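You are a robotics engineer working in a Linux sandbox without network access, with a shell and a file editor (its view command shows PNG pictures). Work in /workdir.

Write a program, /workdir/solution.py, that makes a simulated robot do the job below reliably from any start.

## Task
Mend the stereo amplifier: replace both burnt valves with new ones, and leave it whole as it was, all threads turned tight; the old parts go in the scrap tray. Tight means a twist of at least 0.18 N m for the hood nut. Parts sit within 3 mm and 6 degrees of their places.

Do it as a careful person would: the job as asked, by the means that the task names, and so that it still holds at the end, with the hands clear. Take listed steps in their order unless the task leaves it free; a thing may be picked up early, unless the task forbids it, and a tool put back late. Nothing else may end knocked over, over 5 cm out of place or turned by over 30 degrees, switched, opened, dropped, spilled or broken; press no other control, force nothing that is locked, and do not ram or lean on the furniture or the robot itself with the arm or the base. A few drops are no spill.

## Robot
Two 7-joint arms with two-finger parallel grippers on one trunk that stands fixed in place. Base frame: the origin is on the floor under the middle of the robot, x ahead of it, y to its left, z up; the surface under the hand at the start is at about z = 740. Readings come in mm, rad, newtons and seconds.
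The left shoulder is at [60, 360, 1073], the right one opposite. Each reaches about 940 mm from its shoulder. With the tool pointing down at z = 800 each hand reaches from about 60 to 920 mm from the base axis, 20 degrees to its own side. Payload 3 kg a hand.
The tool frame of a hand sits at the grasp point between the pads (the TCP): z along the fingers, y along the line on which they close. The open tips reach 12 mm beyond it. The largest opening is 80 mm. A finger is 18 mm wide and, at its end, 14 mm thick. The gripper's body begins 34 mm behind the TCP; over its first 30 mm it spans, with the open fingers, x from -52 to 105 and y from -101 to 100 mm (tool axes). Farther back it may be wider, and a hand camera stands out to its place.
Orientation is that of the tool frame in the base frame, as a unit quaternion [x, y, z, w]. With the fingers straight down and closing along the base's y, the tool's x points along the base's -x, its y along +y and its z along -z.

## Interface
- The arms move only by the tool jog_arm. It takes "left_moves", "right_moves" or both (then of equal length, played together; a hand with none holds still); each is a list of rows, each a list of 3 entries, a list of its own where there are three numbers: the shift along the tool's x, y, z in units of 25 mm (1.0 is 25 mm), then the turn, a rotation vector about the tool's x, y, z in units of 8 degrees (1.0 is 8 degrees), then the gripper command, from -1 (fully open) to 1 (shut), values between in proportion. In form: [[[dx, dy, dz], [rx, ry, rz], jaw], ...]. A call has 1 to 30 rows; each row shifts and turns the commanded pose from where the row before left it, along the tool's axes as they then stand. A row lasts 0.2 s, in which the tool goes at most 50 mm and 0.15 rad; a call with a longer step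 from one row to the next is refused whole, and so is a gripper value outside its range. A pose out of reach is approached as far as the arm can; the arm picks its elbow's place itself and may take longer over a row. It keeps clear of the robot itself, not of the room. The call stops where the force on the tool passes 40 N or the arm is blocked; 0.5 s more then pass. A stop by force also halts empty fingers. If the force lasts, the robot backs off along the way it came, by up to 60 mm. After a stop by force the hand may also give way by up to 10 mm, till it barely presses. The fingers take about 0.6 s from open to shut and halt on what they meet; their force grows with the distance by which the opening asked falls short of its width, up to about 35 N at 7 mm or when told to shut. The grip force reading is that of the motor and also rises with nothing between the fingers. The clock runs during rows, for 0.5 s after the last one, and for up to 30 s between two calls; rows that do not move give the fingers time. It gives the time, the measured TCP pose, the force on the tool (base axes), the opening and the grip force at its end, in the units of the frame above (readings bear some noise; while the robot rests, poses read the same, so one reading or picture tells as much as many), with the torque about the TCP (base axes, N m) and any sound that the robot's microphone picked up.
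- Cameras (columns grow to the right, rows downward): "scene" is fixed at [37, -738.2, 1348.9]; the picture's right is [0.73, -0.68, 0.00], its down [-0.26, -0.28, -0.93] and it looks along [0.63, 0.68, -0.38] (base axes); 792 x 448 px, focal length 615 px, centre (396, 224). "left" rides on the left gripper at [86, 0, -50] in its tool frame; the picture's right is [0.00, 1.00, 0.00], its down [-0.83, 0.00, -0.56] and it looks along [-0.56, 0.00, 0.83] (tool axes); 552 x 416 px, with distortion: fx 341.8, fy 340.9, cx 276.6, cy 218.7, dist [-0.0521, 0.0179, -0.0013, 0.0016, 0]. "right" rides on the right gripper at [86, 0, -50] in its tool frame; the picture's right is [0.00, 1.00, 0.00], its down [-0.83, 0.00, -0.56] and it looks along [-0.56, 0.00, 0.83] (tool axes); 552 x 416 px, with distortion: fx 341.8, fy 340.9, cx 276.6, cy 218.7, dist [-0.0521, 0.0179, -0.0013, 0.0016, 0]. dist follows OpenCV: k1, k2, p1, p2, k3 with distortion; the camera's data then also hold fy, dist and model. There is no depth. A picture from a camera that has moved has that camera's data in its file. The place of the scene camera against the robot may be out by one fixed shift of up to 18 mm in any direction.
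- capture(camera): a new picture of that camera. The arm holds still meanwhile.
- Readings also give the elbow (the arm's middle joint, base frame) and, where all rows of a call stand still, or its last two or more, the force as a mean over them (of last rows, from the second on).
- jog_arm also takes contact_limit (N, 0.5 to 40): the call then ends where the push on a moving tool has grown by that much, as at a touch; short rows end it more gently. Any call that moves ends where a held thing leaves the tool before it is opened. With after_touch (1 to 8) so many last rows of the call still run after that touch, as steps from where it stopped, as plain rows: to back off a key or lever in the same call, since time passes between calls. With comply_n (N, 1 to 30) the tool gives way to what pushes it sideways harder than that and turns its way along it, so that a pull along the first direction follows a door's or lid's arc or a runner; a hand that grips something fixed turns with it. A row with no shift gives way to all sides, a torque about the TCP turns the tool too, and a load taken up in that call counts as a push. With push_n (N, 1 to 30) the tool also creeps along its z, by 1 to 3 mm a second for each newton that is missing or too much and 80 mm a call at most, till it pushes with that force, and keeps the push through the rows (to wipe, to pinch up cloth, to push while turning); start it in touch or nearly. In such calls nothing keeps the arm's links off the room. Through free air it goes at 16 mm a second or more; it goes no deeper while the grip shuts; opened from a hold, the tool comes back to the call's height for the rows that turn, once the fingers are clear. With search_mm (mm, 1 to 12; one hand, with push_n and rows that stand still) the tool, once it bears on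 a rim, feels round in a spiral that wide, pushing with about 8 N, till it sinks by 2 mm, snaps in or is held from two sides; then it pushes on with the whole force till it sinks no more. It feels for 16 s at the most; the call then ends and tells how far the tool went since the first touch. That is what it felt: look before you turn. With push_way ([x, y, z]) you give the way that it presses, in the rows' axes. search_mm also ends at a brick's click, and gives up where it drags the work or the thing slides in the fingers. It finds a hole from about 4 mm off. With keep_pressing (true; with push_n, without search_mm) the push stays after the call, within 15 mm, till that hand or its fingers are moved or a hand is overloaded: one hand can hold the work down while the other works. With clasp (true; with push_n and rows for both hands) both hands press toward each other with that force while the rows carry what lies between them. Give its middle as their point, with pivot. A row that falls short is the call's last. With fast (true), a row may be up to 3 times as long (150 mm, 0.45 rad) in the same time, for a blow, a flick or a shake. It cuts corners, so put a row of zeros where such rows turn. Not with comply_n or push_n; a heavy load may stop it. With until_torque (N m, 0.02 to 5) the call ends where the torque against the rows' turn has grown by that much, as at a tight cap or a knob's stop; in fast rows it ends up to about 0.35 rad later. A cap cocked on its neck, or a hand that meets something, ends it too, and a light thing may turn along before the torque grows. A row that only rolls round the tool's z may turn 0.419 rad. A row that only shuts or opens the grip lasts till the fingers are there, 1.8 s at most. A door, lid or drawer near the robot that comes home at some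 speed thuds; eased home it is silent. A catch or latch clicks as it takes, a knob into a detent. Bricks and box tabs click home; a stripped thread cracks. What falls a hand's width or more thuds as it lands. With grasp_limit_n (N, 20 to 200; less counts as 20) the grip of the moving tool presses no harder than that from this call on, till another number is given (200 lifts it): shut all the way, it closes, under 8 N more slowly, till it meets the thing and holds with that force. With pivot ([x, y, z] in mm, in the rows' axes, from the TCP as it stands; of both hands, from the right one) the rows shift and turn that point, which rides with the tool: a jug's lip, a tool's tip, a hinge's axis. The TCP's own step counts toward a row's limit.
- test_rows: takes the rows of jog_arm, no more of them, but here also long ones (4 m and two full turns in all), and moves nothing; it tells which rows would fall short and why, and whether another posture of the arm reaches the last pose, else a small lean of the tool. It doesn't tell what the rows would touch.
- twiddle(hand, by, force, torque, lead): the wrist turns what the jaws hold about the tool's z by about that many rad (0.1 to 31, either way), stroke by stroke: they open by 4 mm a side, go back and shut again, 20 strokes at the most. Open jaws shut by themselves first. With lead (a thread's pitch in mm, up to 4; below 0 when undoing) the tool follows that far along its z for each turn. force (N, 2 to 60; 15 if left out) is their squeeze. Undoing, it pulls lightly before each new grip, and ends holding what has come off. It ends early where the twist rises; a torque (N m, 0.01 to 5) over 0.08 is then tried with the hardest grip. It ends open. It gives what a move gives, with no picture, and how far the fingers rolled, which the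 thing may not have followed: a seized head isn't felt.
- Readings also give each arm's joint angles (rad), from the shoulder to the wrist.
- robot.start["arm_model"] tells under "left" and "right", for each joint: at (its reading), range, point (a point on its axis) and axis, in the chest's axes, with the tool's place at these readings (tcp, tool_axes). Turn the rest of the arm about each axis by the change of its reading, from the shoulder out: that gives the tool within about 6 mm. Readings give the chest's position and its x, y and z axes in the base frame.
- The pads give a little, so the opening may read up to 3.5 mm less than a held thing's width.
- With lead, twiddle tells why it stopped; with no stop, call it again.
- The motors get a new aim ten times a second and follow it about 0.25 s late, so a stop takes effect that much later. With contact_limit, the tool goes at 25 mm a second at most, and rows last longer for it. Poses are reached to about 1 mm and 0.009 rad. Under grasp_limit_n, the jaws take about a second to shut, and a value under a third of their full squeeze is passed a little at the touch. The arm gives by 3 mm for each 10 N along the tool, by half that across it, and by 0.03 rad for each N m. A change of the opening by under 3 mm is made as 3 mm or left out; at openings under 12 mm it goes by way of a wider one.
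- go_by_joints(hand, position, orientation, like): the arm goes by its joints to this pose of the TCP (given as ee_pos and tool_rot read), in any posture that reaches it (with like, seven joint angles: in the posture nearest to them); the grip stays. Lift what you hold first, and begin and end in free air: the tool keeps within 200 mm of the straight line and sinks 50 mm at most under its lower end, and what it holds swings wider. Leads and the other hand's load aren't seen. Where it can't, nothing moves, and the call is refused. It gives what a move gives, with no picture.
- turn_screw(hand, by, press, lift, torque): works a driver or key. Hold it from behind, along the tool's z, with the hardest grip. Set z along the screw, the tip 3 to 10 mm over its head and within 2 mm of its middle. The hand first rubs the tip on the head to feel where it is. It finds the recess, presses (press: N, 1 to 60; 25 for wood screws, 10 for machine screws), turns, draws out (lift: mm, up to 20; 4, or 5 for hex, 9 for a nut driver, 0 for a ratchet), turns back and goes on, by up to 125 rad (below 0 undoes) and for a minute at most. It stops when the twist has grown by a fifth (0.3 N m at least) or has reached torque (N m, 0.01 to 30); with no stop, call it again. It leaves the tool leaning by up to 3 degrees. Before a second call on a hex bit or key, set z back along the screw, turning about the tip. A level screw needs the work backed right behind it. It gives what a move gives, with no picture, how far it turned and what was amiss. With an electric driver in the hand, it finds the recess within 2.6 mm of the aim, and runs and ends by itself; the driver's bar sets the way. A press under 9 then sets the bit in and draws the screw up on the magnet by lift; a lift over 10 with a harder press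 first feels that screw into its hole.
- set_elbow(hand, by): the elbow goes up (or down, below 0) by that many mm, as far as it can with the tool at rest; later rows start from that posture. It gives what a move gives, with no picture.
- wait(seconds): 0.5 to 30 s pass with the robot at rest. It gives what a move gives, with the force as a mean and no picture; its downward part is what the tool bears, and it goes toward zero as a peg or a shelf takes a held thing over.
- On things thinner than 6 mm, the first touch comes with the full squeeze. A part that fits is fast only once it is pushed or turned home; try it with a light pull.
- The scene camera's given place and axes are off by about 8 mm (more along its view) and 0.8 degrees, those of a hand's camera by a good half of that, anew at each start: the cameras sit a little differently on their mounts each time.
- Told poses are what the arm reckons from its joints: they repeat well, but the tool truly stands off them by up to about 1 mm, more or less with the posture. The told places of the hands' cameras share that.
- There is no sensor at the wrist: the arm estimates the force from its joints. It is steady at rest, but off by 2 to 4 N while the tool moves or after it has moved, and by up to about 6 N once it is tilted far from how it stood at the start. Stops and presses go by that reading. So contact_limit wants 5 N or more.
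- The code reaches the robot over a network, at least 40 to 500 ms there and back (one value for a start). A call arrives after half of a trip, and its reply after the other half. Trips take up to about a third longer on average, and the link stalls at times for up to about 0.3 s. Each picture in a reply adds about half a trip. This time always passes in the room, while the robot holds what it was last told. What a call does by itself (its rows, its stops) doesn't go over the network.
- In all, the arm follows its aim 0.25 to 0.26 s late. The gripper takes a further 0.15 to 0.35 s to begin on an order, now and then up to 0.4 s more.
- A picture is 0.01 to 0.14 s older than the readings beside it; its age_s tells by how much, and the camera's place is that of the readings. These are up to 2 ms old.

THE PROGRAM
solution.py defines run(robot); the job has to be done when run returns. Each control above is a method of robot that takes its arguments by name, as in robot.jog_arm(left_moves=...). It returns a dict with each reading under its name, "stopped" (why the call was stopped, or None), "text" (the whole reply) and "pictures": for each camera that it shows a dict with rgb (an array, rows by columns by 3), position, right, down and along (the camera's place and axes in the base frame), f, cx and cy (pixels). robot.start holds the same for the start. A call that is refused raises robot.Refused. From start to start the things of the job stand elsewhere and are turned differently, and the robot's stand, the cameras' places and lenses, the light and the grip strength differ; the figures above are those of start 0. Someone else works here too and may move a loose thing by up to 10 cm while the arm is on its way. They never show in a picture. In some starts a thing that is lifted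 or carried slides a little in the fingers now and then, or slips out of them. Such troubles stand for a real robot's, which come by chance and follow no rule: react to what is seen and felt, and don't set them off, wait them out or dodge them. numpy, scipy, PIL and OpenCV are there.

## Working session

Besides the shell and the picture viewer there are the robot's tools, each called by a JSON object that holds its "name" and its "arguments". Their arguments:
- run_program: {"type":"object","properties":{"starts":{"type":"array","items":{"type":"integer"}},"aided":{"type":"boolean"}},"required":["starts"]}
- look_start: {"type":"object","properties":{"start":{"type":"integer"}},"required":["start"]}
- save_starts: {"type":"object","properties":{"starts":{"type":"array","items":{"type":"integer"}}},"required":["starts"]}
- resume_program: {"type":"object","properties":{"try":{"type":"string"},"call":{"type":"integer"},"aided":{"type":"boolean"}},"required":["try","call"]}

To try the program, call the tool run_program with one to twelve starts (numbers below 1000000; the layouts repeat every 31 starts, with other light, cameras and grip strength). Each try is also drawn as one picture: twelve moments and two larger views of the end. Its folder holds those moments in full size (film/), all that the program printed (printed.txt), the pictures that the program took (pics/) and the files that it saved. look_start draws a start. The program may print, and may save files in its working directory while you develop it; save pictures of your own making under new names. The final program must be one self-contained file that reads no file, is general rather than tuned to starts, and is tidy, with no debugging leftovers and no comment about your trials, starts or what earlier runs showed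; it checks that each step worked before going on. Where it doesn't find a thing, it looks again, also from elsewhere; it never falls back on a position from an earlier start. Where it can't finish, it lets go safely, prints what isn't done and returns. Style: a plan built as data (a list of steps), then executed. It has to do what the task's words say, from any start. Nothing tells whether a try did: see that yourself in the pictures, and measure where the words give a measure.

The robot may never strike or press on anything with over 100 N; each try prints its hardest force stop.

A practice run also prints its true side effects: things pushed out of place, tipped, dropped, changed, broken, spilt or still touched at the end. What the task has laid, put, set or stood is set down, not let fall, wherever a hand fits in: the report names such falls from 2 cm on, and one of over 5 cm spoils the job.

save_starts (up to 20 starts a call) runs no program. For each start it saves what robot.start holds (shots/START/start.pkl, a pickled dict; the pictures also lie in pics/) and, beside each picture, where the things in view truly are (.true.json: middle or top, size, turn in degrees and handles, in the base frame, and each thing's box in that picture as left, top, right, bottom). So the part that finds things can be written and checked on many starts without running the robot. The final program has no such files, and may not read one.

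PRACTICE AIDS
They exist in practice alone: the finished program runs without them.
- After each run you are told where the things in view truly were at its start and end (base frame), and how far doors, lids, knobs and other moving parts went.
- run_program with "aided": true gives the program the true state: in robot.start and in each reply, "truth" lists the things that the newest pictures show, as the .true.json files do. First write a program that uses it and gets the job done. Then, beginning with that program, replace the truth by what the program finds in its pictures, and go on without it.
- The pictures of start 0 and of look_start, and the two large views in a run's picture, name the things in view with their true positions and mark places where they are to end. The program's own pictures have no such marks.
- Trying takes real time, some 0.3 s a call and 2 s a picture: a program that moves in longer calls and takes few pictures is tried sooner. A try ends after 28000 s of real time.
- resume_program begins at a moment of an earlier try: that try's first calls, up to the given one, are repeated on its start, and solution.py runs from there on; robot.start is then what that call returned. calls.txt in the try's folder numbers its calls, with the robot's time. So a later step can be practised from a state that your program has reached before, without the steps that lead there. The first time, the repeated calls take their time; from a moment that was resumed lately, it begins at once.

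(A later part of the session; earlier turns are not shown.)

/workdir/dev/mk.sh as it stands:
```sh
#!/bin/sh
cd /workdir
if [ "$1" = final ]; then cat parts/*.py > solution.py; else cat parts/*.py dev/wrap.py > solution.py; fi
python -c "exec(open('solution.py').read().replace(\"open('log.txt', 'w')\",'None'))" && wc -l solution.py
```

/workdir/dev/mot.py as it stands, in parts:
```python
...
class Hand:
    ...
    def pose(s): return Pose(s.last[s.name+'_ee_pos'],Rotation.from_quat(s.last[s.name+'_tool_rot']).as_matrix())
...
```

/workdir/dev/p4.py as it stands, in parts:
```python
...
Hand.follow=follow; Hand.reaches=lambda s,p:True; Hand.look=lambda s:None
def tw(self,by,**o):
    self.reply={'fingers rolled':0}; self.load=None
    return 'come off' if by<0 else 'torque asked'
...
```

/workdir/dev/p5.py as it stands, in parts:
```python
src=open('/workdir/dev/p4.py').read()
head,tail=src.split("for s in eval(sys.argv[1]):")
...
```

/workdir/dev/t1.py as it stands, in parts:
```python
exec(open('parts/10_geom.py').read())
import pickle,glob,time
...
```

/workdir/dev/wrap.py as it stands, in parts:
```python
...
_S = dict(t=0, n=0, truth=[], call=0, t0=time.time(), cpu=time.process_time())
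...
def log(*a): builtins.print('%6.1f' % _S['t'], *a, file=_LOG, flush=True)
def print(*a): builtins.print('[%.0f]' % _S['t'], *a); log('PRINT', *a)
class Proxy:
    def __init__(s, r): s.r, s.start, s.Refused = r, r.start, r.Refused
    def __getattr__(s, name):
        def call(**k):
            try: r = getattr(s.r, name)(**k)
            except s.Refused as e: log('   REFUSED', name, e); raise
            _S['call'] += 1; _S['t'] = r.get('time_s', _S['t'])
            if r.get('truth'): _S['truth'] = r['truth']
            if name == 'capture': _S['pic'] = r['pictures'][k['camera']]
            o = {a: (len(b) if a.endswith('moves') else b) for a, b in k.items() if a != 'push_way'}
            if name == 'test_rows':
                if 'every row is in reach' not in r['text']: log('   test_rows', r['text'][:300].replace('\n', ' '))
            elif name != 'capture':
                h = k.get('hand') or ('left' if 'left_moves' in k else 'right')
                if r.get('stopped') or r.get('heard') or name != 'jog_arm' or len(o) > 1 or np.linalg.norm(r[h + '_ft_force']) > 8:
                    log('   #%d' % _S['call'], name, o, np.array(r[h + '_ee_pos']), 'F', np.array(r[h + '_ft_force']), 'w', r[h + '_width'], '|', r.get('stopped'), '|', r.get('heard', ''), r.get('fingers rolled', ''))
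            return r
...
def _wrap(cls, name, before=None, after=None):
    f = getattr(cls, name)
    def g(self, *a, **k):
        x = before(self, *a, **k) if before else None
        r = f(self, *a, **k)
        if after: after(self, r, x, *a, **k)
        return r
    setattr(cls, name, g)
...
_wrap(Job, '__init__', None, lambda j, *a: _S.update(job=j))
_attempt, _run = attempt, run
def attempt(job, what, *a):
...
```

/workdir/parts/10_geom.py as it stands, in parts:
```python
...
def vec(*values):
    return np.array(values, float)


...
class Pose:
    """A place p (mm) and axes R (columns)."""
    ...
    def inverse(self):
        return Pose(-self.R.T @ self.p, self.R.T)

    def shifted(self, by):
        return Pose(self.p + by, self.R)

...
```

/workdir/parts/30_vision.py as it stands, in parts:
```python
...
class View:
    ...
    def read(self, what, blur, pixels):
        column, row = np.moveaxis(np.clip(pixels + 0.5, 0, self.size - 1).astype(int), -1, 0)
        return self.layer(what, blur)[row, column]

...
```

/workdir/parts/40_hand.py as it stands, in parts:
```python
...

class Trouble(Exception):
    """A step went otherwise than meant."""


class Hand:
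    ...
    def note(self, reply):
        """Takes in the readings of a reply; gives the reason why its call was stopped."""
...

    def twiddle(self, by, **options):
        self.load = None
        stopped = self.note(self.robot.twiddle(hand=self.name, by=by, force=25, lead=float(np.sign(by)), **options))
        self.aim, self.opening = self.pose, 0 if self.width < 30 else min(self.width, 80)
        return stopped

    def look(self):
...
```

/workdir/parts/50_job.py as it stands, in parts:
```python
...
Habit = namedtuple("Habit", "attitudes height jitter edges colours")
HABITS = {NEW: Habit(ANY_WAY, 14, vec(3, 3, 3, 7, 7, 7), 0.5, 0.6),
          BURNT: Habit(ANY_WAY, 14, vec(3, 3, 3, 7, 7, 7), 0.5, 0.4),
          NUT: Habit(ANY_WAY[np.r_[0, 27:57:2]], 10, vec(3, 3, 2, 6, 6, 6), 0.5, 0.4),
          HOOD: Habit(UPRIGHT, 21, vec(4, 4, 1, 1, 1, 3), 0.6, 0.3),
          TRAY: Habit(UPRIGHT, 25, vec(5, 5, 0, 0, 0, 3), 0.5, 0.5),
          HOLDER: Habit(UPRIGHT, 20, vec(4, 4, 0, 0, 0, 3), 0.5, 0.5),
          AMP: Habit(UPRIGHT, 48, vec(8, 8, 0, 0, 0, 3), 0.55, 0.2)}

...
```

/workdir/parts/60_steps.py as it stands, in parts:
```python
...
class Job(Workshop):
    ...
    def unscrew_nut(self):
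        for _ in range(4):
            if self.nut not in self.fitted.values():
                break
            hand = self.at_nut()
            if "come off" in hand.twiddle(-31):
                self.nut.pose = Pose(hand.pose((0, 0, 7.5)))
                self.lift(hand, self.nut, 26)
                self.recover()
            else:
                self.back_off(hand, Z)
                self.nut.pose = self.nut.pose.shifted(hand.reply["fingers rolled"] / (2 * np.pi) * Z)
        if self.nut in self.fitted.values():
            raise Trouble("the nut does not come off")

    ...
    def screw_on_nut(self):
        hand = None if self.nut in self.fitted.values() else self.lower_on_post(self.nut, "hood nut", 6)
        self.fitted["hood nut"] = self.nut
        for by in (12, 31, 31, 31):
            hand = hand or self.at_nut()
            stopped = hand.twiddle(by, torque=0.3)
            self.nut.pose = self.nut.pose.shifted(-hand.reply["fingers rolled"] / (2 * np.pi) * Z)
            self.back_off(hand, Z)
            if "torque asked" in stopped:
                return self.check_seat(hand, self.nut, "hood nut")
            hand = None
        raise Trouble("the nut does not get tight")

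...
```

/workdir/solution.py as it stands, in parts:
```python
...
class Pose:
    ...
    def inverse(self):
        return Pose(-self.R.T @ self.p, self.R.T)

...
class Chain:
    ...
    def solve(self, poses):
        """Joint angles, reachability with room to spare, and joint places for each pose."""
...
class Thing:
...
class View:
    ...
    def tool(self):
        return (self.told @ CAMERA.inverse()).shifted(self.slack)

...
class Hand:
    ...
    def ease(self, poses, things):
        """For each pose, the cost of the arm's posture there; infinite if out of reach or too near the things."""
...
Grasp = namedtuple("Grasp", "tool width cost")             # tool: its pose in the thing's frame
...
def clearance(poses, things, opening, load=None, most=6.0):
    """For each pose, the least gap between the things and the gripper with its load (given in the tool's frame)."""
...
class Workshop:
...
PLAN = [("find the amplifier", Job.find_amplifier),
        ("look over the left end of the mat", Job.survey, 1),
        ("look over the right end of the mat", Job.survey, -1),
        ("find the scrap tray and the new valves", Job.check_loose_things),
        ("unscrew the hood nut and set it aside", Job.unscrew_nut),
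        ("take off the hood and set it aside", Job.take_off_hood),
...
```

{"name": "run_program", "arguments": {"starts": [5,23], "aided": true}}

```text
start 5: the program ran to its end; ended at 172 s after 55 calls; force stops 0; side effects: none; picture: runs/016_start5/film.png
truly, at the start (base frame, mm): valve hood middle [604.0, 52.0, 862.0], turned -90.0 degrees; new valve middle [591.0, 392.0, 763.0], turned 51.0 degrees; new valve middle [672.0, 264.0, 763.0], turned -35.0 degrees; hood nut middle [604.0, 52.0, 881.0], turned -90.0 degrees; burnt valve middle [604.0, 94.0, 834.0], turned -90.0 degrees; burnt valve middle [604.0, 10.0, 834.0], turned -90.0 degrees; scrap top [629.0, -228.0, 752.0], turned -90.0 degrees; scrap tray middle [629.0, -228.0, 765.0], turned -90.0 degrees; stereo amplifier middle [632.0, 52.0, 817.0], turned -90.0 degrees; valve holder middle [619.0, 312.0, 758.0], turned -90.0 degrees; kit board middle [659.0, 52.0, 744.0], turned -90.0 degrees
truly, at the end (base frame, mm): valve hood middle [604.0, 52.0, 862.0], turned -90.0 degrees; new valve middle [591.0, 392.0, 764.0], turned 51.0 degrees; new valve middle [672.0, 264.0, 764.0], turned -35.0 degrees; hood nut middle [604.0, 52.0, 884.0], turned -174.0 degrees; burnt valve middle [604.0, 94.0, 834.0], turned -90.0 degrees; burnt valve middle [604.0, 10.0, 834.0], turned -90.0 degrees; scrap top [629.0, -228.0, 752.0], turned -90.0 degrees; stereo amplifier middle [632.0, 52.0, 817.0], turned -90.0 degrees; kit board middle [659.0, 52.0, 744.0], turned -90.0 degrees; valve holder middle [619.0, 312.0, 758.0], turned -90.0 degrees; scrap tray middle [629.0, -228.0, 765.0], turned -90.0 degrees; teal mailer right front ear middle [527.0, 102.0, 601.0], turned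 to -0.0 degrees (shut 90.0, open 0.0); teal mailer front wall middle [526.0, 237.0, 601.0], turned to 0.0 degrees (shut 90.0, open 0.0); kit board middle [669.0, -163.0, 604.0], turned -90.0 degrees
truly, parts that move: teal mailer right front ear turns from 90 (shut) to 0 (open) degrees: -0 at the start, -0 to -0 on the way, -0 at the end; teal mailer front wall turns from 90 (shut) to 0 (open) degrees: 0 at the start, 0 to 0 on the way, 0 at the end; teal mailer left front ear turns from 90 (shut) to 0 (open) degrees: -0 at the start, -0 to -0 on the way, -0 at the end
 line 1342, in run
    if not attempt(job, *step):
           ~~~~~~~^^^^^^^^^^^^
  File "solution.py", line 1437, in attempt
    log('STEP', what, '#%d' % _S['call']); return _attempt(job, what, *a)
                                                  ~~~~~~~~^^^^^^^^^^^^^^^
  File "solution.py", line 1332, in attempt
    action(job, *args)
    ~~~~~~^^^^^^^^^^^^
  File "solution.py", line 1220, in unscrew_nut
    self.nut.pose = self.nut.pose.shifted(hand.reply["fingers rolled"] / (2 * np.pi) * Z)
                                          ~~~~~~~~~~^^^^^^^^^^^^^^^^^^
KeyError: 'fingers rolled'

robot 172 s, real 224 s, cpu 19 s, 55 calls, 11 looks

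start 23: the program ran to its end; ended at 172 s after 123 calls; force stops 0; side effects: none; picture: runs/016_start23/film.png
truly, at the start (base frame, mm): valve hood middle [654.0, 2.0, 862.0], turned -90.0 degrees; new valve middle [586.0, 240.0, 763.0], turned 94.0 degrees; new valve middle [722.0, 201.0, 763.0], turned -85.0 degrees; hood nut middle [654.0, 2.0, 881.0], turned -90.0 degrees; burnt valve middle [654.0, 44.0, 834.0], turned -90.0 degrees; burnt valve middle [654.0, -40.0, 834.0], turned -90.0 degrees; scrap top [679.0, -278.0, 752.0], turned -90.0 degrees; valve holder middle [669.0, 262.0, 758.0], turned -90.0 degrees; stereo amplifier middle [682.0, 2.0, 817.0], turned -90.0 degrees; scrap tray middle [679.0, -278.0, 765.0], turned -90.0 degrees; kit board middle [709.0, 2.0, 744.0], turned -90.0 degrees
truly, at the end (base frame, mm): valve hood middle [654.0, 2.0, 862.0], turned -90.0 degrees; new valve middle [586.0, 240.0, 763.0], turned 94.0 degrees; new valve middle [722.0, 201.0, 763.0], turned -85.0 degrees; hood nut middle [654.0, 2.0, 881.0], turned -90.0 degrees; burnt valve middle [654.0, 44.0, 834.0], turned -90.0 degrees; burnt valve middle [654.0, -40.0, 834.0], turned -90.0 degrees; scrap top [679.0, -278.0, 752.0], turned -90.0 degrees
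truly, parts that move: teal mailer right front ear turns from 90 (shut) to 0 (open) degrees: -0 at the start, -0 to -0 on the way, -0 at the end; teal mailer front wall turns from 90 (shut) to 0 (open) degrees: 0 at the start, 0 to 0 on the way, 0 at the end
[104] While trying to unscrew the hood nut and set it aside: the nut is not seen on its post.
[119] While trying to unscrew the hood nut and set it aside: the nut is not seen on its post.
[135] While trying to unscrew the hood nut and set it aside: the nut is not seen on its post.
[150] While trying to unscrew the hood nut and set it aside: the nut is not seen on its post.
[166] While trying to unscrew the hood nut and set it aside: the nut is not seen on its post.
[172] Not done: unscrew the hood nut and set it aside; take off the hood and set it aside; put the right burnt valve in the scrap tray; put the left burnt valve in the scrap tray; plug a new valve into the right socket; plug a new valve into the left socket; put the hood back on; screw the hood nut on tight; take the hands clear.
robot 172 s, real 199 s, cpu 33 s, 123 calls, 25 looks
```

```bash
cd /workdir && cut -c1-230 runs/016_start5/log.txt | head -60; echo; cut -c1-230 runs/016_start23/log.txt | head -60
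```

```text
   0.0 STEP find the amplifier #0
   0.0    bench [657.6  55.  744. ] tilt 0.0 yaw 0.5 ERR [-1.4  3.   0. ] (true tilt 0 yaw -90.0) | amplifier [635.2  54.4 817. ] tilt 0.0 yaw 0.2 ERR [3.2 2.4 0. ] (true tilt 0 yaw -90.0)
  17.5   look 1 left #7 [ 582.6   54.3 1000. ] axis [   0    0 -100] w 49.9 q [ 0.3  0.2  0.3  1.9 -0.1  1.   0.6]
  23.3   look 2 left #11 [ 604.    35.8 1001.5] axis [  5  25 -97] w 49.9 q [ 0.2  0.4  0.4  1.7 -0.4  1.2 -0.9]
  29.1   look 3 left #15 [ 589.6   60.6 1001.3] axis [ 25  -9 -97] w 49.9 q [-0.2  0.2  0.7  2.1 -0.3  0.6 -2.8]
  29.1     fit 0.89/990 0.97/240
  29.1     fit 0.88/990 0.98/240
  29.1   calibrated left True [-1.4  5.2  8.1] [-0.4  0.  -0.2] bias [0. 0. 0.] amplifier [630.8  53.4 817.1] tilt 0.0 yaw 0.0 ERR [-1.2  1.4  0.1] (true tilt 0 yaw -90.0)
  29.1 STEP look over the left end of the mat #15
  36.2   look 4 left #19 [653.2 314.7 999.2] axis [ 26   0 -97] w 49.9 q [-0.4  0.1  0.5  2.2 -0.2  0.6 -3. ]
  42.1   look 5 left #23 [655.3 313.4 999. ] axis [ -5  26 -97] w 49.9 q [-0.1  0.3  0.3  1.9 -0.4  1.1 -1.1]
  42.1    bench [658.2  54.1 744.1] tilt 0.0 yaw 0.1 ERR [-0.8  2.1  0.1] (true tilt 0 yaw -90.0) | amplifier [630.8  53.4 817.1] tilt 0.0 yaw 0.0 ERR [-1.2  1.4  0.1] (true tilt 0 yaw -90.0)
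  42.1    NOT SEEN tray none 
  42.1     settle OK  0.99/152 e 0.91 c 0.90 holder [617.7 313.5 758.5] tilt 0.0 yaw 0.2 ERR [-1.3  1.5  0.5] (true tilt 0 yaw -90.0)
  42.1    seen holder [617.7 313.5 758.5] tilt 0.0 yaw 0.2 ERR [-1.3  1.5  0.5] (true tilt 0 yaw -90.0) 
  42.1     settle OK  0.83/104 e 0.58 c 0.95 new valve [670.4 264.8 762.5] tilt 95.6 dir 45 ERR [-1.6  0.8 -0.5] (true tilt 92 yaw -35.0)
  42.1    seen new valve [670.4 264.8 762.5] tilt 95.6 dir 45 ERR [-1.6  0.8 -0.5] (true tilt 92 yaw -35.0) 
  42.1     settle OK  0.80/100 e 0.53 c 0.92 new valve [589.7 393.8 762.7] tilt 95.7 dir -28 ERR [-1.3  1.8 -0.3] (true tilt 92 yaw 51.0)
  42.1    seen new valve [589.7 393.8 762.7] tilt 95.7 dir -28 ERR [-1.3  1.8 -0.3] (true tilt 92 yaw 51.0) 
  42.1 STEP look over the right end of the mat #23
  59.7   look 6 right #30 [ 578.5   52.6 1000.5] axis [   0    0 -100] w 49.9 q [ 0.4  0.4  0.3  1.7 -0.2  1.   0.8]
  65.5   look 7 right #34 [ 599.5   70.8 1001.6] axis [  4 -25 -97] w 49.9 q [ 0.4  0.6  0.5  1.4 -0.5  1.4 -0.8]
  71.4   look 8 right #38 [ 585.2   45.7 1001.6] axis [ 24   9 -97] w 49.9 q [-0.1  0.4  0.8  1.9 -0.6  0.8 -2.4]
  71.4     fit 0.92/1013 0.98/231
  71.4     fit 0.92/1013 0.99/231
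  71.4   calibrated right True [2.  0.3 0.4] [-0.1 -0.  -0.3] bias [-0.9  0.2 -0.1] amplifier [630.8  53.4 817.1] tilt 0.8 yaw 0.1 ERR [-1.2  1.4  0.1] (true tilt 0 yaw -90.0)
  78.7   look 9 right #42 [ 656.6 -207.1  999.2] axis [ 26   0 -97] w 49.9 q [-0.5  0.3  0.8  2.1 -0.4  0.6 -2.6]
  84.5   look 10 right #46 [ 658.2 -203.6  999.5] axis [ -4 -26 -97] w 49.9 q [-0.1  0.4  0.5  1.8 -0.4  1.2 -0.9]
  84.5    bench [657.6  54.  744.1] tilt 0.8 yaw 0.1 ERR [-1.4  2.   0.1] (true tilt 0 yaw -90.0) | amplifier [630.8  53.4 817.1] tilt 0.8 yaw 0.1 ERR [-1.2  1.4  0.1] (true tilt 0 yaw -90.0)
  84.5     settle OK  0.98/148 e 0.95 c 0.96 tray [ 628.1 -225.9  766.1] tilt 0.0 yaw 0.0 ERR [-0.9  2.1  1.1] (true tilt 0 yaw -90.0)
  84.5    seen tray [ 628.1 -225.9  766.1] tilt 0.0 yaw 0.0 ERR [-0.9  2.1  1.1] (true tilt 0 yaw -90.0) 
  84.5 STEP find the scrap tray and the new valves #46
  84.5 STEP unscrew the hood nut and set it aside #46
  84.5  approach right nut [602.8  53.4 881.1] tilt 1.4 dir 152 ERR [-1.2  1.4  0.1] (true tilt 0 yaw -90.0) lean 0 cost 0.1 [0.  0.  7.5]
  96.2   look 11 right #51 [601.4  53.4 943.4] axis [   0    0 -100] w 47.1 q [ 0.4  0.6  0.3  1.6 -0.2  1.   1.4]
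  96.2     settle OK  0.85/58 e 0.74 c 0.94 nut [603.6  52.9 881.1] tilt 1.9 dir 165 ERR [-0.4  0.9  0.1] (true tilt 0 yaw -90.0)
  96.2    seen nut [603.6  52.9 881.1] tilt 1.9 dir 165 ERR [-0.4  0.9  0.1] (true tilt 0 yaw -90.0) moved 0.9 mm 1.3 deg
 101.2    #53 jog_arm {'right_moves': 10, 'contact_limit': 8} [602.7  52.7 888.6] F [ 0.6 -0.7  1.3] w 47.1 | None |  
 101.2   approach -> True
 169.9    #54 twiddle {'hand': 'right', 'by': -31, 'force': 25, 'lead': -1.0} [603.4  51.8 893.1] F [ 1.4 -0.2 -0.4] w 40.6 | None |  -17.628
 171.9 Traceback (most recent call last):
  File "solution.py", line 1441, in run
    try: _run(Proxy(robot))
         ~~~~^^^^^^^^^^^^^^
  File "solution.py", line 1342, in run
    if not attempt(job, *step):
           ~~~~~~~^^^^^^^^^^^^
  File "solution.py", line 1437, in attempt
    log('STEP', what, '#%d' % _S['call']); return _attempt(job, what, *a)
                                                  ~~~~~~~~^^^^^^^^^^^^^^^
  File "solution.py", line 1332, in attempt
    action(job, *args)
    ~~~~~~^^^^^^^^^^^^
  File "solution.py", line 1220, in unscrew_nut
    self.nut.pose = self.nut.pose.shifted(hand.reply["fingers rolled"] / (2 * np.pi) * Z)
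                                          ~~~~~~~~~~^^^^^^^^^^^^^^^^^^
KeyError: 'fingers rolled'


   0.0 STEP find the amplifier #0
   0.0    bench [706.1  -0.1 744. ] tilt 0.0 yaw 0.3 ERR [-2.9 -2.1  0. ] (true tilt 0 yaw -90.0) | amplifier [679.1   1.9 817. ] tilt 0.0 yaw -0.1 ERR [-2.9 -0.1  0. ] (true tilt 0 yaw -90.0)
  16.8   look 1 left #7 [ 668.7    1.9 1001.4] axis [-26   0 -97] w 49.9 q [ 0.4  0.8  0.2  1.1 -0.   1.5  0.5]
  22.5   look 2 left #11 [ 647.7  -16.9 1001.7] axis [  5  25 -97] w 49.9 q [ 0.4  0.6  0.4  1.4 -0.5  1.3 -0.9]
  28.3   look 3 left #15 [ 633.     8.4 1001.7] axis [ 25  -9 -97] w 49.9 q [-0.1  0.4  0.7  1.9 -0.5  0.7 -2.6]
  28.3     fit 0.90/965 0.96/180
  28.3     fit 0.90/965 0.96/180
  28.3   calibrated left True [-1.2 -4.   2.6] [-0.5  0.1  0.2] bias [0. 0. 0.] amplifier [683.    1.3 817.6] tilt 0.0 yaw 0.1 ERR [ 1.  -0.7  0.6] (true tilt 0 yaw -90.0)
  28.3 STEP look over the left end of the mat #15
  35.2   look 4 left #19 [702.6 259.5 999.3] axis [ 26   0 -97] w 49.9 q [-0.4  0.3  0.6  2.  -0.4  0.7 -2.7]
  40.9   look 5 left #23 [704.8 257.8 999.6] axis [ -4  26 -97] w 49.9 q [-0.   0.5  0.3  1.6 -0.4  1.2 -1. ]
  40.9    bench [708.8   1.8 744.6] tilt 0.0 yaw -0.4 ERR [-0.2 -0.2  0.6] (true tilt 0 yaw -90.0) | amplifier [683.    1.3 817.6] tilt 0.0 yaw 0.1 ERR [ 1.  -0.7  0.6] (true tilt 0 yaw -90.0)
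  40.9    NOT SEEN tray none 
  40.9     settle OK  0.99/152 e 0.91 c 0.89 holder [669.9 261.4 758.2] tilt 0.0 yaw 0.1 ERR [ 0.9 -0.6  0.2] (true tilt 0 yaw -90.0)
  40.9    seen holder [669.9 261.4 758.2] tilt 0.0 yaw 0.1 ERR [ 0.9 -0.6  0.2] (true tilt 0 yaw -90.0) 
  40.9     settle OK  0.81/112 e 0.63 c 0.93 new valve [723.3 200.2 763.5] tilt 91.5 dir -165 ERR [ 1.3 -0.8  0.5] (true tilt 92 yaw -85.0)
  40.9    seen new valve [723.3 200.2 763.5] tilt 91.5 dir -165 ERR [ 1.3 -0.8  0.5] (true tilt 92 yaw -85.0) 
  40.9     settle OK  0.78/118 e 0.52 c 0.88 new valve [586.2 239.1 762.9] tilt 91.2 dir 173 ERR [ 0.2 -0.9 -0.1] (true tilt 92 yaw 94.0)
  40.9    seen new valve [586.2 239.1 762.9] tilt 91.2 dir 173 ERR [ 0.2 -0.9 -0.1] (true tilt 92 yaw 94.0) 
  40.9 STEP look over the right end of the mat #23
  58.7   look 6 right #30 [ 630.4    1.2 1001.3] axis [   0    0 -100] w 49.9 q [ 0.4  0.5  0.2  1.6 -0.1  1.1  0.6]
  64.4   look 7 right #34 [ 651.    19.7 1001.9] axis [  4 -26 -97] w 49.9 q [ 0.4  0.7  0.3  1.3 -0.4  1.4 -0.9]
  70.1   look 8 right #38 [ 636.4   -5.3 1002.4] axis [ 25   9 -97] w 49.9 q [-0.1  0.4  0.7  1.9 -0.5  0.7 -2.6]
  70.1     fit 0.94/1021 0.98/177
  70.1     fit 0.94/1021 0.98/177
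  70.1   calibrated right True [-3.5 -3.9  3.1] [-0.2  0.3  0.4] bias [ 1.3 -0.2  1.1] amplifier [683.    1.3 817.6] tilt 0.0 yaw -0.0 ERR [ 1.  -0.7  0.6] (true tilt 0 yaw -90.0)
  77.3   look 9 right #42 [ 704.3 -258.4 1000.1] axis [ 26   0 -97] w 49.9 q [-0.4  0.3  0.6  2.  -0.3  0.7 -2.7]
  83.0   look 10 right #46 [ 705.8 -256.6 1000.3] axis [ -4 -26 -96] w 49.9 q [-0.   0.5  0.3  1.6 -0.4  1.2 -1. ]
  83.0    bench [709.2   1.1 744.6] tilt 0.0 yaw 0.0 ERR [ 0.2 -0.9  0.6] (true tilt 0 yaw -90.0) | amplifier [683.    1.3 817.6] tilt 0.0 yaw -0.0 ERR [ 1.  -0.7  0.6] (true tilt 0 yaw -90.0)
  83.0     settle OK  0.99/148 e 0.93 c 1.00 tray [ 679.7 -278.8  767. ] tilt 0.0 yaw -0.1 ERR [ 0.7 -0.8  2. ] (true tilt 0 yaw -90.0)
  83.0    seen tray [ 679.7 -278.8  767. ] tilt 0.0 yaw -0.1 ERR [ 0.7 -0.8  2. ] (true tilt 0 yaw -90.0) 
  83.0 STEP find the scrap tray and the new valves #46
  83.0 STEP unscrew the hood nut and set it aside #46
  83.0  approach right nut [655.    1.3 881.6] tilt 0.0 dir 117 ERR [ 1.  -0.7  0.6] (true tilt 0 yaw -90.0) lean 0 cost 0.1 [0.  0.  7.5]
  93.3   look 11 right #51 [654.9   1.3 945.1] axis [   0    1 -100] w 47.0 q [ 0.3  0.6  0.3  1.6 -0.2  1.   0.1]
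  93.3     settle BAD 0.82/58 e 0.68 c 0.36 nut [655.2   1.2 881.9] tilt 0.7 dir -160 ERR [ 1.2 -0.8  0.9] (true tilt 0 yaw -90.0)
  93.3    NOT SEEN nut [655.    1.3 881.6] tilt 0.0 dir 117 ERR [ 1.  -0.7  0.6] (true tilt 0 yaw -90.0) moved 0.0 mm 0.0 deg
  93.3   approach -> False
  93.3  approach right nut [655.    1.3 881.6] tilt 0.0 dir 117 ERR [ 1.  -0.7  0.6] (true tilt 0 yaw -90.0) lean 0 cost 0.1 [0.  0.  7.5]
  98.5   look 12 right #56 [654.9   1.3 945.1] axis [   0    1 -100] w 47.0 q [ 0.3  0.6  0.3  1.6 -0.2  1.   0.1]
  98.5     settle BAD 0.84/58 e 0.69 c 0.34 nut [655.4   1.4 881.8] tilt 1.1 dir -143 ERR [ 1.4 -0.6  0.8] (true tilt 0 yaw -90.0)
  98.5    NOT SEEN nut [655.    1.3 881.6] tilt 0.0 dir 117 ERR [ 1.  -0.7  0.6] (true tilt 0 yaw -90.0) moved 0.0 mm 0.0 deg
  98.5   approach -> False
  98.5  approach right nut [655.    1.3 881.6] tilt 0.0 dir 117 ERR [ 1.  -0.7  0.6] (true tilt 0 yaw -90.0) lean 0 cost 0.1 [0.  0.  7.5]
 103.7   look 13 right #61 [654.9   1.2 945.1] axis [   0    1 -100] w 47.0 q [ 0.3  0.6  0.3  1.6 -0.2  1.   0.1]
 103.7     settle BAD 0.84/58 e 0.71 c 0.35 nut [654.9   1.1 882.3] tilt 0.0 dir -157 ERR [ 0.9 -0.9  1.3] (true tilt 0 yaw -90.0)
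 103.7    NOT SEEN nut [655.    1.3 881.6] tilt 0.0 dir 117 ERR [ 1.  -0.7  0.6] (true tilt 0 yaw -90.0) moved 0.0 mm 0.0 deg
 103.7   approach -> False
 103.7 PRINT While trying to unscrew the hood nut and set it aside: the nut is not seen on its post.
 103.7  recover
 103.7  approach right nut [655.    1.3 881.6] tilt 0.0 dir 117 ERR [ 1.  -0.7  0.6] (true tilt 0 yaw -90.0) lean 0 cost 0.1 [0.  0.  7.5]
 108.8   look 14 right #66 [655.1   1.1 944.6] axis [   0    0 -100] w 47.0 q [ 0.3  0.6  0.3  1.6 -0.2  1.   0.1]
 108.8     settle BAD 0.81/58 e 0.70 c 0.38 nut [655.2   1.3 882.2] tilt 0.0 dir -165 ERR [ 1.2 -0.7  1.2] (true tilt 0 yaw -90.0)
 108.8    NOT SEEN nut [655.    1.3 881.6] tilt 0.0 dir 117 ERR [ 1.  -0.7  0.6] (true tilt 0 yaw -90.0) moved 0.0 mm 0.0 deg
 108.8   approach -> False
 108.8  approach right nut [655.    1.3 881.6] tilt 0.0 dir 117 ERR [ 1.  -0.7  0.6] (true tilt 0 yaw -90.0) lean 0 cost 0.1 [0.  0.  7.5]
 114.1   look 15 right #71 [655.2   1.1 944.6] axis [   0    0 -100] w 47.0 q [ 0.3  0.6  0.3  1.6 -0.2  1.   0.1]
 114.1     settle BAD 0.83/58 e 0.69 c 0.36 nut [654.5   0.8 883. ] tilt 0.0 dir 100 ERR [ 0.5 -1.2  2. ] (true tilt 0 yaw -90.0)
 114.1    NOT SEEN nut [655.    1.3 881.6] tilt 0.0 dir 117 ERR [ 1.  -0.7  0.6] (true tilt 0 yaw -90.0) moved 0.0 mm 0.0 deg
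 114.1   approach -> False
```

```bash
cd /workdir && cat > dev/cat.py <<'EOF'
import cv2,sys,numpy as np
fs=sys.argv[2:]; cols=int(sys.argv[1])
ims=[cv2.imread(f) for f in fs]; ims=[cv2.resize(i,(828,624),interpolation=cv2.INTER_AREA) if len(fs)>2 else i for i in ims]
for i,f in zip(ims,fs): cv2.putText(i,f[-18:],(5,20),0,0.6,(255,255,255),2)
while len(ims)%cols: ims.append(ims[0]*0)
cv2.imwrite('/workdir/v/a.png',np.vstack([np.hstack(ims[i:i+cols]) for i in range(0,len(ims),cols)]))
EOF
python dev/cat.py 2 runs/016_start23/a011.jpg runs/016_start5/a011.jpg runs/016_start23/a004.jpg runs/016_start5/a005.jpg
```

```text
(no output)
```

View /workdir/v/a.png

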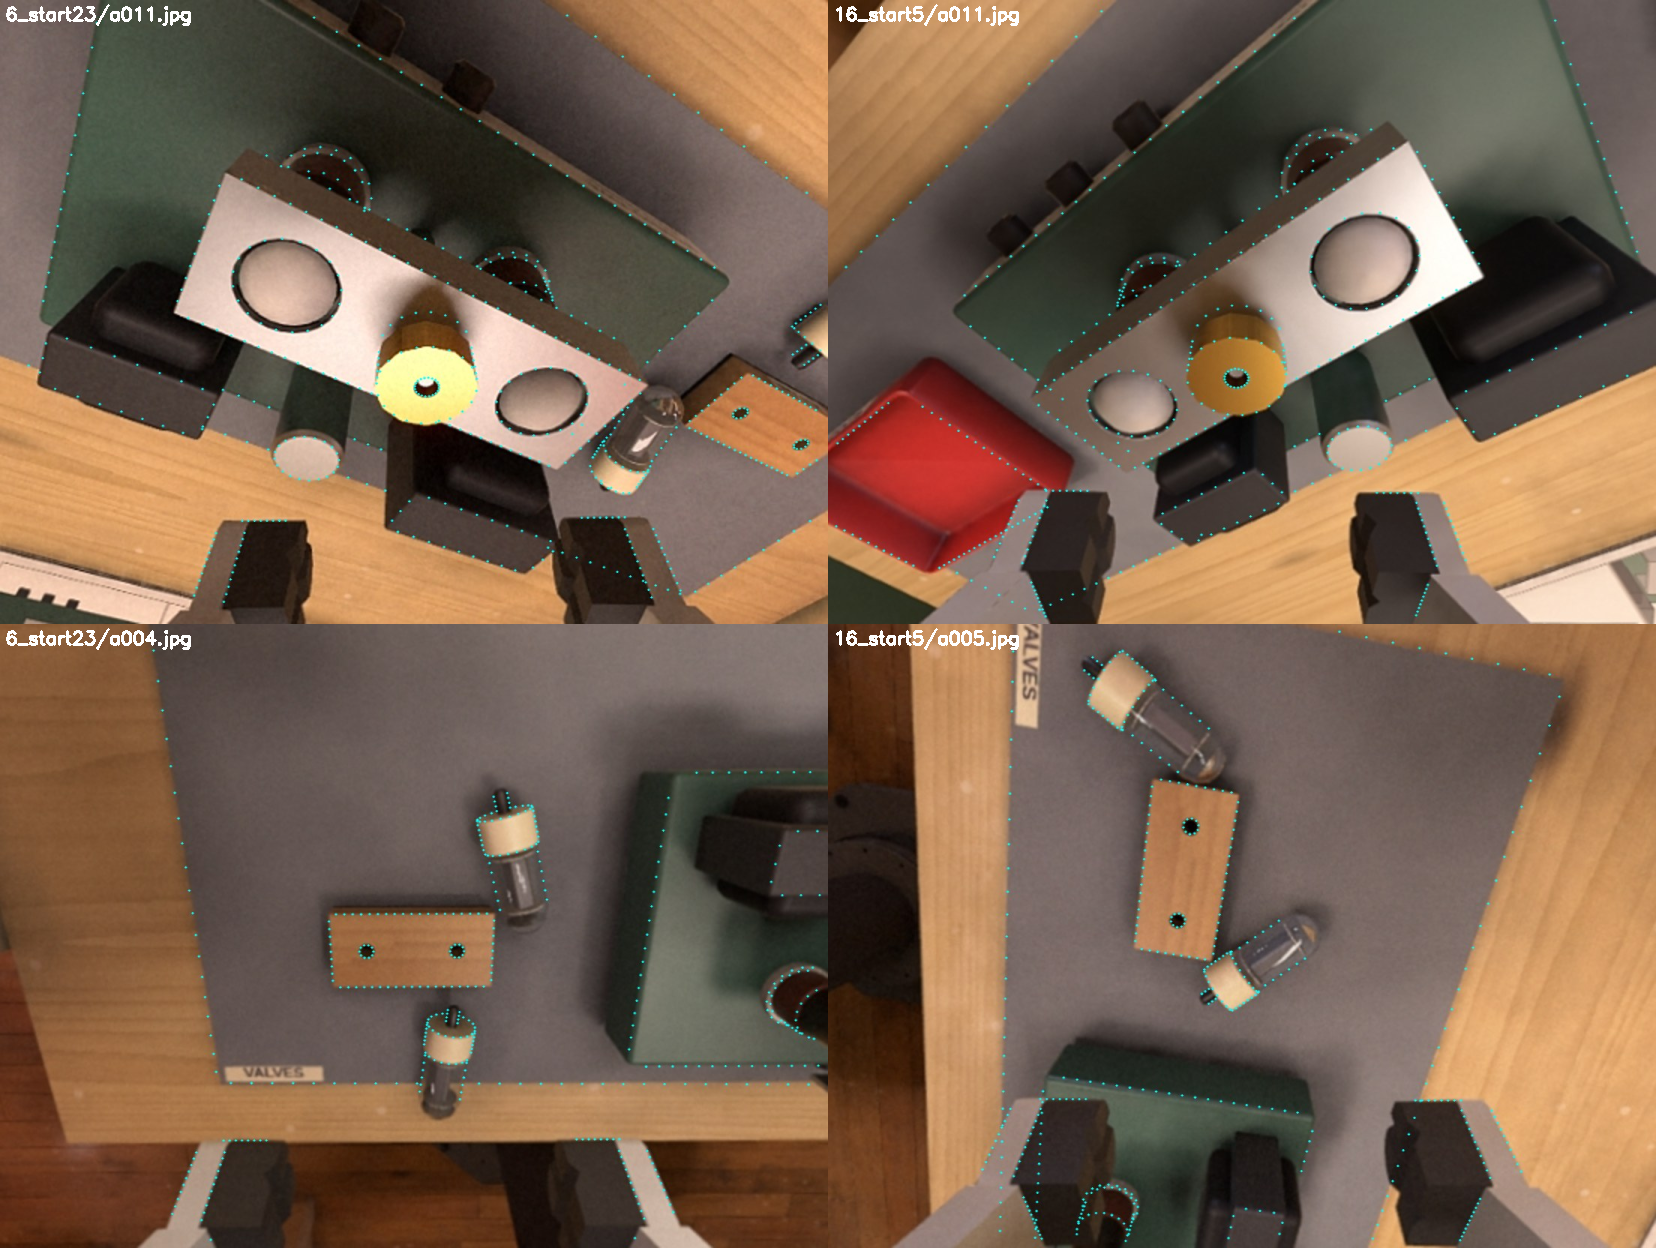

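```bash
cd /workdir && python - <<'EOF'
def sub(p,a,b):
    s=open(p).read(); assert s.count(a)==1,(p,a,s.count(a)); open(p,'w').write(s.replace(a,b))
sub('parts/10_geom.py','''        return Pose(-self.R.T @ self.p, self.R.T)''','''        R = np.linalg.inv(self.R)
        return Pose(-R @ self.p, R)''')
sub('parts/40_hand.py','''    def twiddle(self, by, **options):
        self.load = None
        stopped = self.note(self.robot.twiddle(hand=self.name, by=by, force=25, lead=float(np.sign(by)), **options))
        self.aim, self.opening = self.pose, 0 if self.width < 30 else min(self.width, 80)
        return stopped
''','''    def twiddle(self, nut, by, **options):
        """Turns the nut down its thread (up, below 0) and notes how far it went; gives the reason for a stop."""
        self.load = None
        stopped = self.note(self.robot.twiddle(hand=self.name, by=by, force=25, lead=PITCH * np.sign(by), **options))
        self.aim, self.opening = self.pose, 0 if self.width < 30 else min(self.width, 80)
        nut.pose = nut.pose.shifted(-self.reply.get("fingers rolled", 0) / (2 * np.pi) * PITCH * Z)
        return stopped
''')
sub('parts/40_hand.py','''class Trouble(''','''PITCH = 1.0                                   # mm, of the hood nut's thread


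class Trouble(''')
sub('parts/60_steps.py','''        for _ in range(4):
            if self.nut not in''','''        for _ in range(6):
            if self.nut not in''')
sub('parts/60_steps.py','hand.twiddle(-31)','hand.twiddle(self.nut, -31)')
sub('parts/60_steps.py','''                self.nut.pose = self.nut.pose.shifted(hand.reply["fingers rolled"] / (2 * np.pi) * Z)
''','')
sub('parts/60_steps.py','hand.twiddle(by, torque=0.3)','hand.twiddle(self.nut, by, torque=0.3)')
sub('parts/60_steps.py','''            self.nut.pose = self.nut.pose.shifted(-hand.reply["fingers rolled"] / (2 * np.pi) * Z)
''','')
sub('parts/50_job.py','vec(3, 3, 2, 6, 6, 6), 0.5, 0.4)','vec(3, 3, 2, 6, 6, 6), 0.5, 0.15)')
sub('parts/50_job.py','7, 7, 7), 0.5, 0.4)','7, 7, 7), 0.45, 0.1)')
sub('parts/50_job.py','7, 7, 7), 0.5, 0.6)','7, 7, 7), 0.5, 0.4)')
sub('parts/50_job.py','1, 1, 3), 0.6, 0.3)','1, 1, 3), 0.55, 0.1)')
sub('parts/50_job.py','0, 0, 3), 0.55, 0.2)','0, 0, 3), 0.55, -0.5)')
sub('dev/p4.py','def tw(self,by,**o):','def tw(self,nut,by,**o):')
EOF
dev/mk.sh
```

```text
1447 solution.py
```

{"name": "run_program", "arguments": {"starts": [5,23], "aided": true}}

```text
start 5: the program ran to its end; ended at 172 s after 55 calls; force stops 0; side effects: none; picture: runs/017_start5/film.png
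truly, at the start (base frame, mm): valve hood middle [604.0, 52.0, 862.0], turned -90.0 degrees; new valve middle [591.0, 392.0, 763.0], turned 51.0 degrees; new valve middle [672.0, 264.0, 763.0], turned -35.0 degrees; hood nut middle [604.0, 52.0, 881.0], turned -90.0 degrees; burnt valve middle [604.0, 94.0, 834.0], turned -90.0 degrees; burnt valve middle [604.0, 10.0, 834.0], turned -90.0 degrees; scrap top [629.0, -228.0, 752.0], turned -90.0 degrees; scrap tray middle [629.0, -228.0, 765.0], turned -90.0 degrees; stereo amplifier middle [632.0, 52.0, 817.0], turned -90.0 degrees; valve holder middle [619.0, 312.0, 758.0], turned -90.0 degrees; kit board middle [659.0, 52.0, 744.0], turned -90.0 degrees
truly, at the end (base frame, mm): valve hood middle [604.0, 52.0, 862.0], turned -90.0 degrees; new valve middle [591.0, 392.0, 764.0], turned 51.0 degrees; new valve middle [672.0, 264.0, 764.0], turned -35.0 degrees; hood nut middle [604.0, 52.0, 884.0], turned -174.0 degrees; burnt valve middle [604.0, 94.0, 834.0], turned -90.0 degrees; burnt valve middle [604.0, 10.0, 834.0], turned -90.0 degrees; scrap top [629.0, -228.0, 752.0], turned -90.0 degrees; stereo amplifier middle [632.0, 52.0, 817.0], turned -90.0 degrees; kit board middle [659.0, 52.0, 744.0], turned -90.0 degrees; valve holder middle [619.0, 312.0, 758.0], turned -90.0 degrees; scrap tray middle [629.0, -228.0, 765.0], turned -90.0 degrees; teal mailer right front ear middle [527.0, 102.0, 601.0], turned to -0.0 degrees (shut 90.0, open 0.0); teal mailer front wall middle [526.0, 237.0, 601.0], turned to 0.0 degrees (shut 90.0, open 0.0); kit board middle [669.0, -163.0, 604.0], turned -90.0 degrees
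truly, parts that move: teal mailer right front ear turns from 90 (shut) to 0 (open) degrees: -0 at the start, -0 to -0 on the way, -0 at the end; teal mailer front wall turns from 90 (shut) to 0 (open) degrees: 0 at the start, 0 to 0 on the way, 0 at the end; teal mailer left front ear turns from 90 (shut) to 0 (open) degrees: -0 at the start, -0 to -0 on the way, -0 at the end
[172] While trying to unscrew the hood nut and set it aside: the right hand did not get to its goal: there is no clear way.
[172] While trying to unscrew the hood nut and set it aside: the right hand did not get to its goal: there is no clear way.
[172] While trying to unscrew the hood nut and set it aside: the right hand did not get to its goal: there is no clear way.
[172] While trying to unscrew the hood nut and set it aside: the right hand did not get to its goal: there is no clear way.
[172] While trying to unscrew the hood nut and set it aside: the right hand did not get to its goal: there is no clear way.
[172] While trying to let go and take the hands clear: the right hand did not get to its goal: there is no clear way.
[172] While trying to let go and take the hands clear: the right hand did not get to its goal: there is no clear way.
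[172] While trying to let go and take the hands clear: the right hand did not get to its goal: there is no clear way.
[172] While trying to let go and take the hands clear: the right hand did not get to its goal: there is no clear way.
[172] While trying to let go and take the hands clear: the right hand did not get to its goal: there is no clear way.
[172] Not done: unscrew the hood nut and set it aside; take off the hood and set it aside; put the right burnt valve in the scrap tray; put the left burnt valve in the scrap tray; plug a new valve into the right socket; plug a new valve into the left socket; put the hood back on; screw the hood nut on tight; take the hands clear.
robot 172 s, real 238 s, cpu 46 s, 55 calls, 11 looks

start 23: the program ran to its end; ended at 169 s after 55 calls; force stops 0; side effects: none; picture: runs/017_start23/film.png
truly, at the start (base frame, mm): valve hood middle [654.0, 2.0, 862.0], turned -90.0 degrees; new valve middle [586.0, 240.0, 763.0], turned 94.0 degrees; new valve middle [722.0, 201.0, 763.0], turned -85.0 degrees; hood nut middle [654.0, 2.0, 881.0], turned -90.0 degrees; burnt valve middle [654.0, 44.0, 834.0], turned -90.0 degrees; burnt valve middle [654.0, -40.0, 834.0], turned -90.0 degrees; scrap top [679.0, -278.0, 752.0], turned -90.0 degrees; valve holder middle [669.0, 262.0, 758.0], turned -90.0 degrees; stereo amplifier middle [682.0, 2.0, 817.0], turned -90.0 degrees; scrap tray middle [679.0, -278.0, 765.0], turned -90.0 degrees; kit board middle [709.0, 2.0, 744.0], turned -90.0 degrees
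truly, at the end (base frame, mm): valve hood middle [654.0, 2.0, 862.0], turned -90.0 degrees; new valve middle [586.0, 240.0, 763.0], turned 94.0 degrees; new valve middle [722.0, 201.0, 763.0], turned -85.0 degrees; hood nut middle [654.0, 2.0, 884.0], turned 138.0 degrees; burnt valve middle [654.0, 44.0, 834.0], turned -90.0 degrees; burnt valve middle [654.0, -40.0, 834.0], turned -90.0 degrees; scrap top [679.0, -278.0, 752.0], turned -90.0 degrees; stereo amplifier middle [682.0, 2.0, 817.0], turned -90.0 degrees; kit board middle [709.0, 2.0, 744.0], turned -90.0 degrees; valve holder middle [669.0, 262.0, 758.0], turned -90.0 degrees; scrap tray middle [679.0, -278.0, 765.0], turned -90.0 degrees; teal mailer right front ear middle [577.0, 52.0, 601.0], turned to -0.0 degrees (shut 90.0, open 0.0); teal mailer front wall middle [576.0, 187.0, 601.0], turned to 0.0 degrees (shut 90.0, open 0.0); kit board middle [719.0, -213.0, 604.0], turned -90.0 degrees
truly, parts that move: teal mailer right front ear turns from 90 (shut) to 0 (open) degrees: -0 at the start, -0 to -0 on the way, -0 at the end; teal mailer front wall turns from 90 (shut) to 0 (open) degrees: 0 at the start, 0 to 0 on the way, 0 at the end
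[169] While trying to unscrew the hood nut and set it aside: the right hand did not get to its goal: there is no clear way.
[169] While trying to unscrew the hood nut and set it aside: the right hand did not get to its goal: there is no clear way.
[169] While trying to unscrew the hood nut and set it aside: the right hand did not get to its goal: there is no clear way.
[169] While trying to unscrew the hood nut and set it aside: the right hand did not get to its goal: there is no clear way.
[169] While trying to unscrew the hood nut and set it aside: the right hand did not get to its goal: there is no clear way.
[169] While trying to let go and take the hands clear: the right hand did not get to its goal: there is no clear way.
[169] While trying to let go and take the hands clear: the right hand did not get to its goal: there is no clear way.
[169] While trying to let go and take the hands clear: the right hand did not get to its goal: there is no clear way.
[169] While trying to let go and take the hands clear: the right hand did not get to its goal: there is no clear way.
[169] While trying to let go and take the hands clear: the right hand did not get to its goal: there is no clear way.
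[169] Not done: unscrew the hood nut and set it aside; take off the hood and set it aside; put the right burnt valve in the scrap tray; put the left burnt valve in the scrap tray; plug a new valve into the right socket; plug a new valve into the left socket; put the hood back on; screw the hood nut on tight; take the hands clear.
robot 169 s, real 236 s, cpu 46 s, 55 calls, 11 looks
```

```bash
cd /workdir && python - <<'EOF'
p='dev/wrap.py'; s=open(p).read()
s=s.replace("'w', r[h + '_width'], '|'","'w', r[h + '_width'], 'q', np.array(r[h + '_joint angles']), '|'")
old=s[s.index('_attempt, _run = attempt, run'):]
new='''_way = Workshop.way
def way(self, hand, goal, things):
    r = _way(self, hand, goal, things)
    if r is None:
        start = hand.aim; q, ok, _ = hand.chain.solve([start, goal])
        load = hand.load and Thing(hand.load.kind, hand.hold.tool.inverse())
        log('  NO WAY', hand.name, start.p, start.axis, goal.p, goal.axis, 'joints', hand.joints, 'model', q[0], q[1], ok, hand.ease([start, goal], things),
            {t.kind.name: clearance([start, goal], [t], hand.width, load, 20.0) for t in things if clearance([start, goal], [t], hand.width, load, 20.0).min() < 15})
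    return r
Workshop.way = way
def _P(a): return None if a is None else (a.p.tolist(), a.R.tolist())
def _U(a): return None if a is None else Pose(*a)
def _save(job, step):
    ix = job.things.index
    pickle.dump(dict(step=step, n=_S['n'], call=_S['call'], things=[(t.known, _P(t.pose)) for t in job.things], fitted={k: ix(t) for k, t in job.fitted.items()},
                     start={k: _S['start'][k] for k in ('arm_model', 'chest position', 'chest axes')},
                     hands=[dict(mount=_P(h.mount), bias=h.bias.tolist(), aim=_P(h.aim), opening=float(h.opening), parked=h.parked, calibrated=h.calibrated,
                                 load=h.load and ix(h.load), hold=h.hold and (_P(h.hold.tool), h.hold.width)) for h in job.hands]), open('state%03d.pkl' % _S['call'], 'wb'))
_attempt, _run = attempt, run
def attempt(job, what, *a):
    names = [s[0] for s in PLAN]
    if what in names:
        if _RESUME and names.index(what) < _RESUME['step']: return True
        if names.index(what) > 3: _save(job, names.index(what))
    log('STEP', what, '#%d' % _S['call']); return _attempt(job, what, *a)
def _restore(job, *a):
    R = _RESUME
    for t, (known, pose) in zip(job.things, R['things']): t.known, t.pose = known, _U(pose)
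    job.fitted = {k: job.things[i] for k, i in R['fitted'].items()}
    for h, d in zip(job.hands, R['hands']):
        h.mount, h.bias, h.aim, h.opening, h.parked, h.calibrated = _U(d['mount']), np.array(d['bias']), _U(d['aim']), d['opening'], d['parked'], d['calibrated']
        h.load = d['load'] and job.things[d['load']]; h.hold = d['hold'] and Grasp(_U(d['hold'][0]), d['hold'][1], 0)
        h.note(_S['start'])
    _S.update(n=R['n'], call=R['call'])
def run(robot):
    px = Proxy(robot); px.start = _S['start'] = dict(robot.start)
    _S['truth'] = robot.start.get('truth') or []
    if _RESUME:
        px.start.update(_RESUME['start'])
        blank = dict(position=(0, 0, 0), right=X, down=Y, along=Z, f=300, cx=20, cy=20, rgb=np.zeros((40, 40, 3)))
        px.start['pictures'] = dict(left=blank, right=blank, scene=blank)
        _wrap(Job, '__init__', None, _restore)
    else: pickle.dump(px.start, open('start.pkl', 'wb'))
    try: _run(px)
    except Exception: log(traceback.format_exc()); builtins.print(traceback.format_exc()[-600:])
    builtins.print('robot %.0f s, real %.0f s, cpu %.0f s, %d calls, %d looks' % (_S['t'], time.time() - _S['t0'], time.process_time() - _S['cpu'], _S['call'], _S['n']))
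_RESUME = None
'''
s=s.replace(old,new)
s=s.replace("def print(*a): builtins.print('[%.0f]' % _S['t'], *a); log('PRINT', *a)","""def print(*a):
    if a != _S.get('said'): builtins.print('[%.0f]' % _S['t'], str(a[0])[:130])
    _S['said'] = a; log('PRINT', *a)""")
open(p,'w').write(s)
EOF
cat > dev/mk.sh <<'EOF'
#!/bin/sh
cd /workdir
if [ "$1" = final ]; then cat parts/*.py > solution.py; else cat parts/*.py dev/wrap.py > solution.py; fi
if [ -f "$1" ]; then python -c "import pickle;print('_RESUME =',pickle.load(open('$1','rb')))" >> solution.py; fi
if [ -n "$2" ]; then cat "$2" >> solution.py; fi
python -c "exec(open('solution.py').read().replace(\"open('log.txt', 'w')\",'None'))" && wc -l solution.py
EOF
grep -n "twiddle" -A3 runs/017_start5/log.txt | cut -c1-200 | head; tail -3 runs/017_start5/calls.txt; grep -rn "twiddle\|tool_rot\|joint" runs/004_start3/printed.txt | head -12 | cut -c1-330
```

```text
40: 170.0    #54 twiddle {'hand': 'right', 'by': -31, 'force': 25, 'lead': np.float64(-1.0)} [603.5  52.2 893.6] F [ 0.8 -0.6 -0.4] w 41.5 | None |  -17.628
41- 172.1  approach right nut [603.9  52.2 883.2] tilt 2.1 dir 111 ERR [-0.1  0.2 -0.8] (true tilt 0 yaw -174.0) lean 0 cost 0.0 [0.  0.  7.5]
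42- 172.1   POSTURE right [602.6  52.3 948.6] [603.   54.3 945.6] [-0.   0.7  0.9  1.6 -0.7  1.1 -3.4]
43- 172.1 PRINT While trying to unscrew the hood nut and set it aside: the right hand did not get to its goal: there is no clear way.
53 102.2 s jog_arm
54 170.0 s twiddle
55 172.1 s jog_arm
9:right_tool_rot: [1.0, -0.006, -0.003, -0.001]
15:right_joint angles: [-0.042, 0.679, 0.716, 1.775, -0.548, 0.901, -2.213]
23:right_tool_rot: [1.0, -0.004, -0.009, 0.003]
29:right_joint angles: [-0.007, 0.667, 0.679, 1.765, -0.508, 0.913, -2.241]
37:right_tool_rot: [1.0, 0.0, -0.008, 0.011]
43:right_joint angles: [0.021, 0.66, 0.651, 1.756, -0.497, 0.925, -2.251]
51:right_tool_rot: [1.0, -0.001, -0.007, 0.014]
57:right_joint angles: [0.037, 0.651, 0.634, 1.756, -0.487, 0.923, -2.255]
65:right_tool_rot: [1.0, -0.003, -0.007, 0.015]
71:right_joint angles: [0.045, 0.646, 0.625, 1.756, -0.478, 0.925, -2.253]
79:right_tool_rot: [1.0, -0.004, -0.007, 0.018]
84:right_joint angles: [0.051, 0.635, 0.621, 1.751, -0.469, 0.941, -2.257]
```

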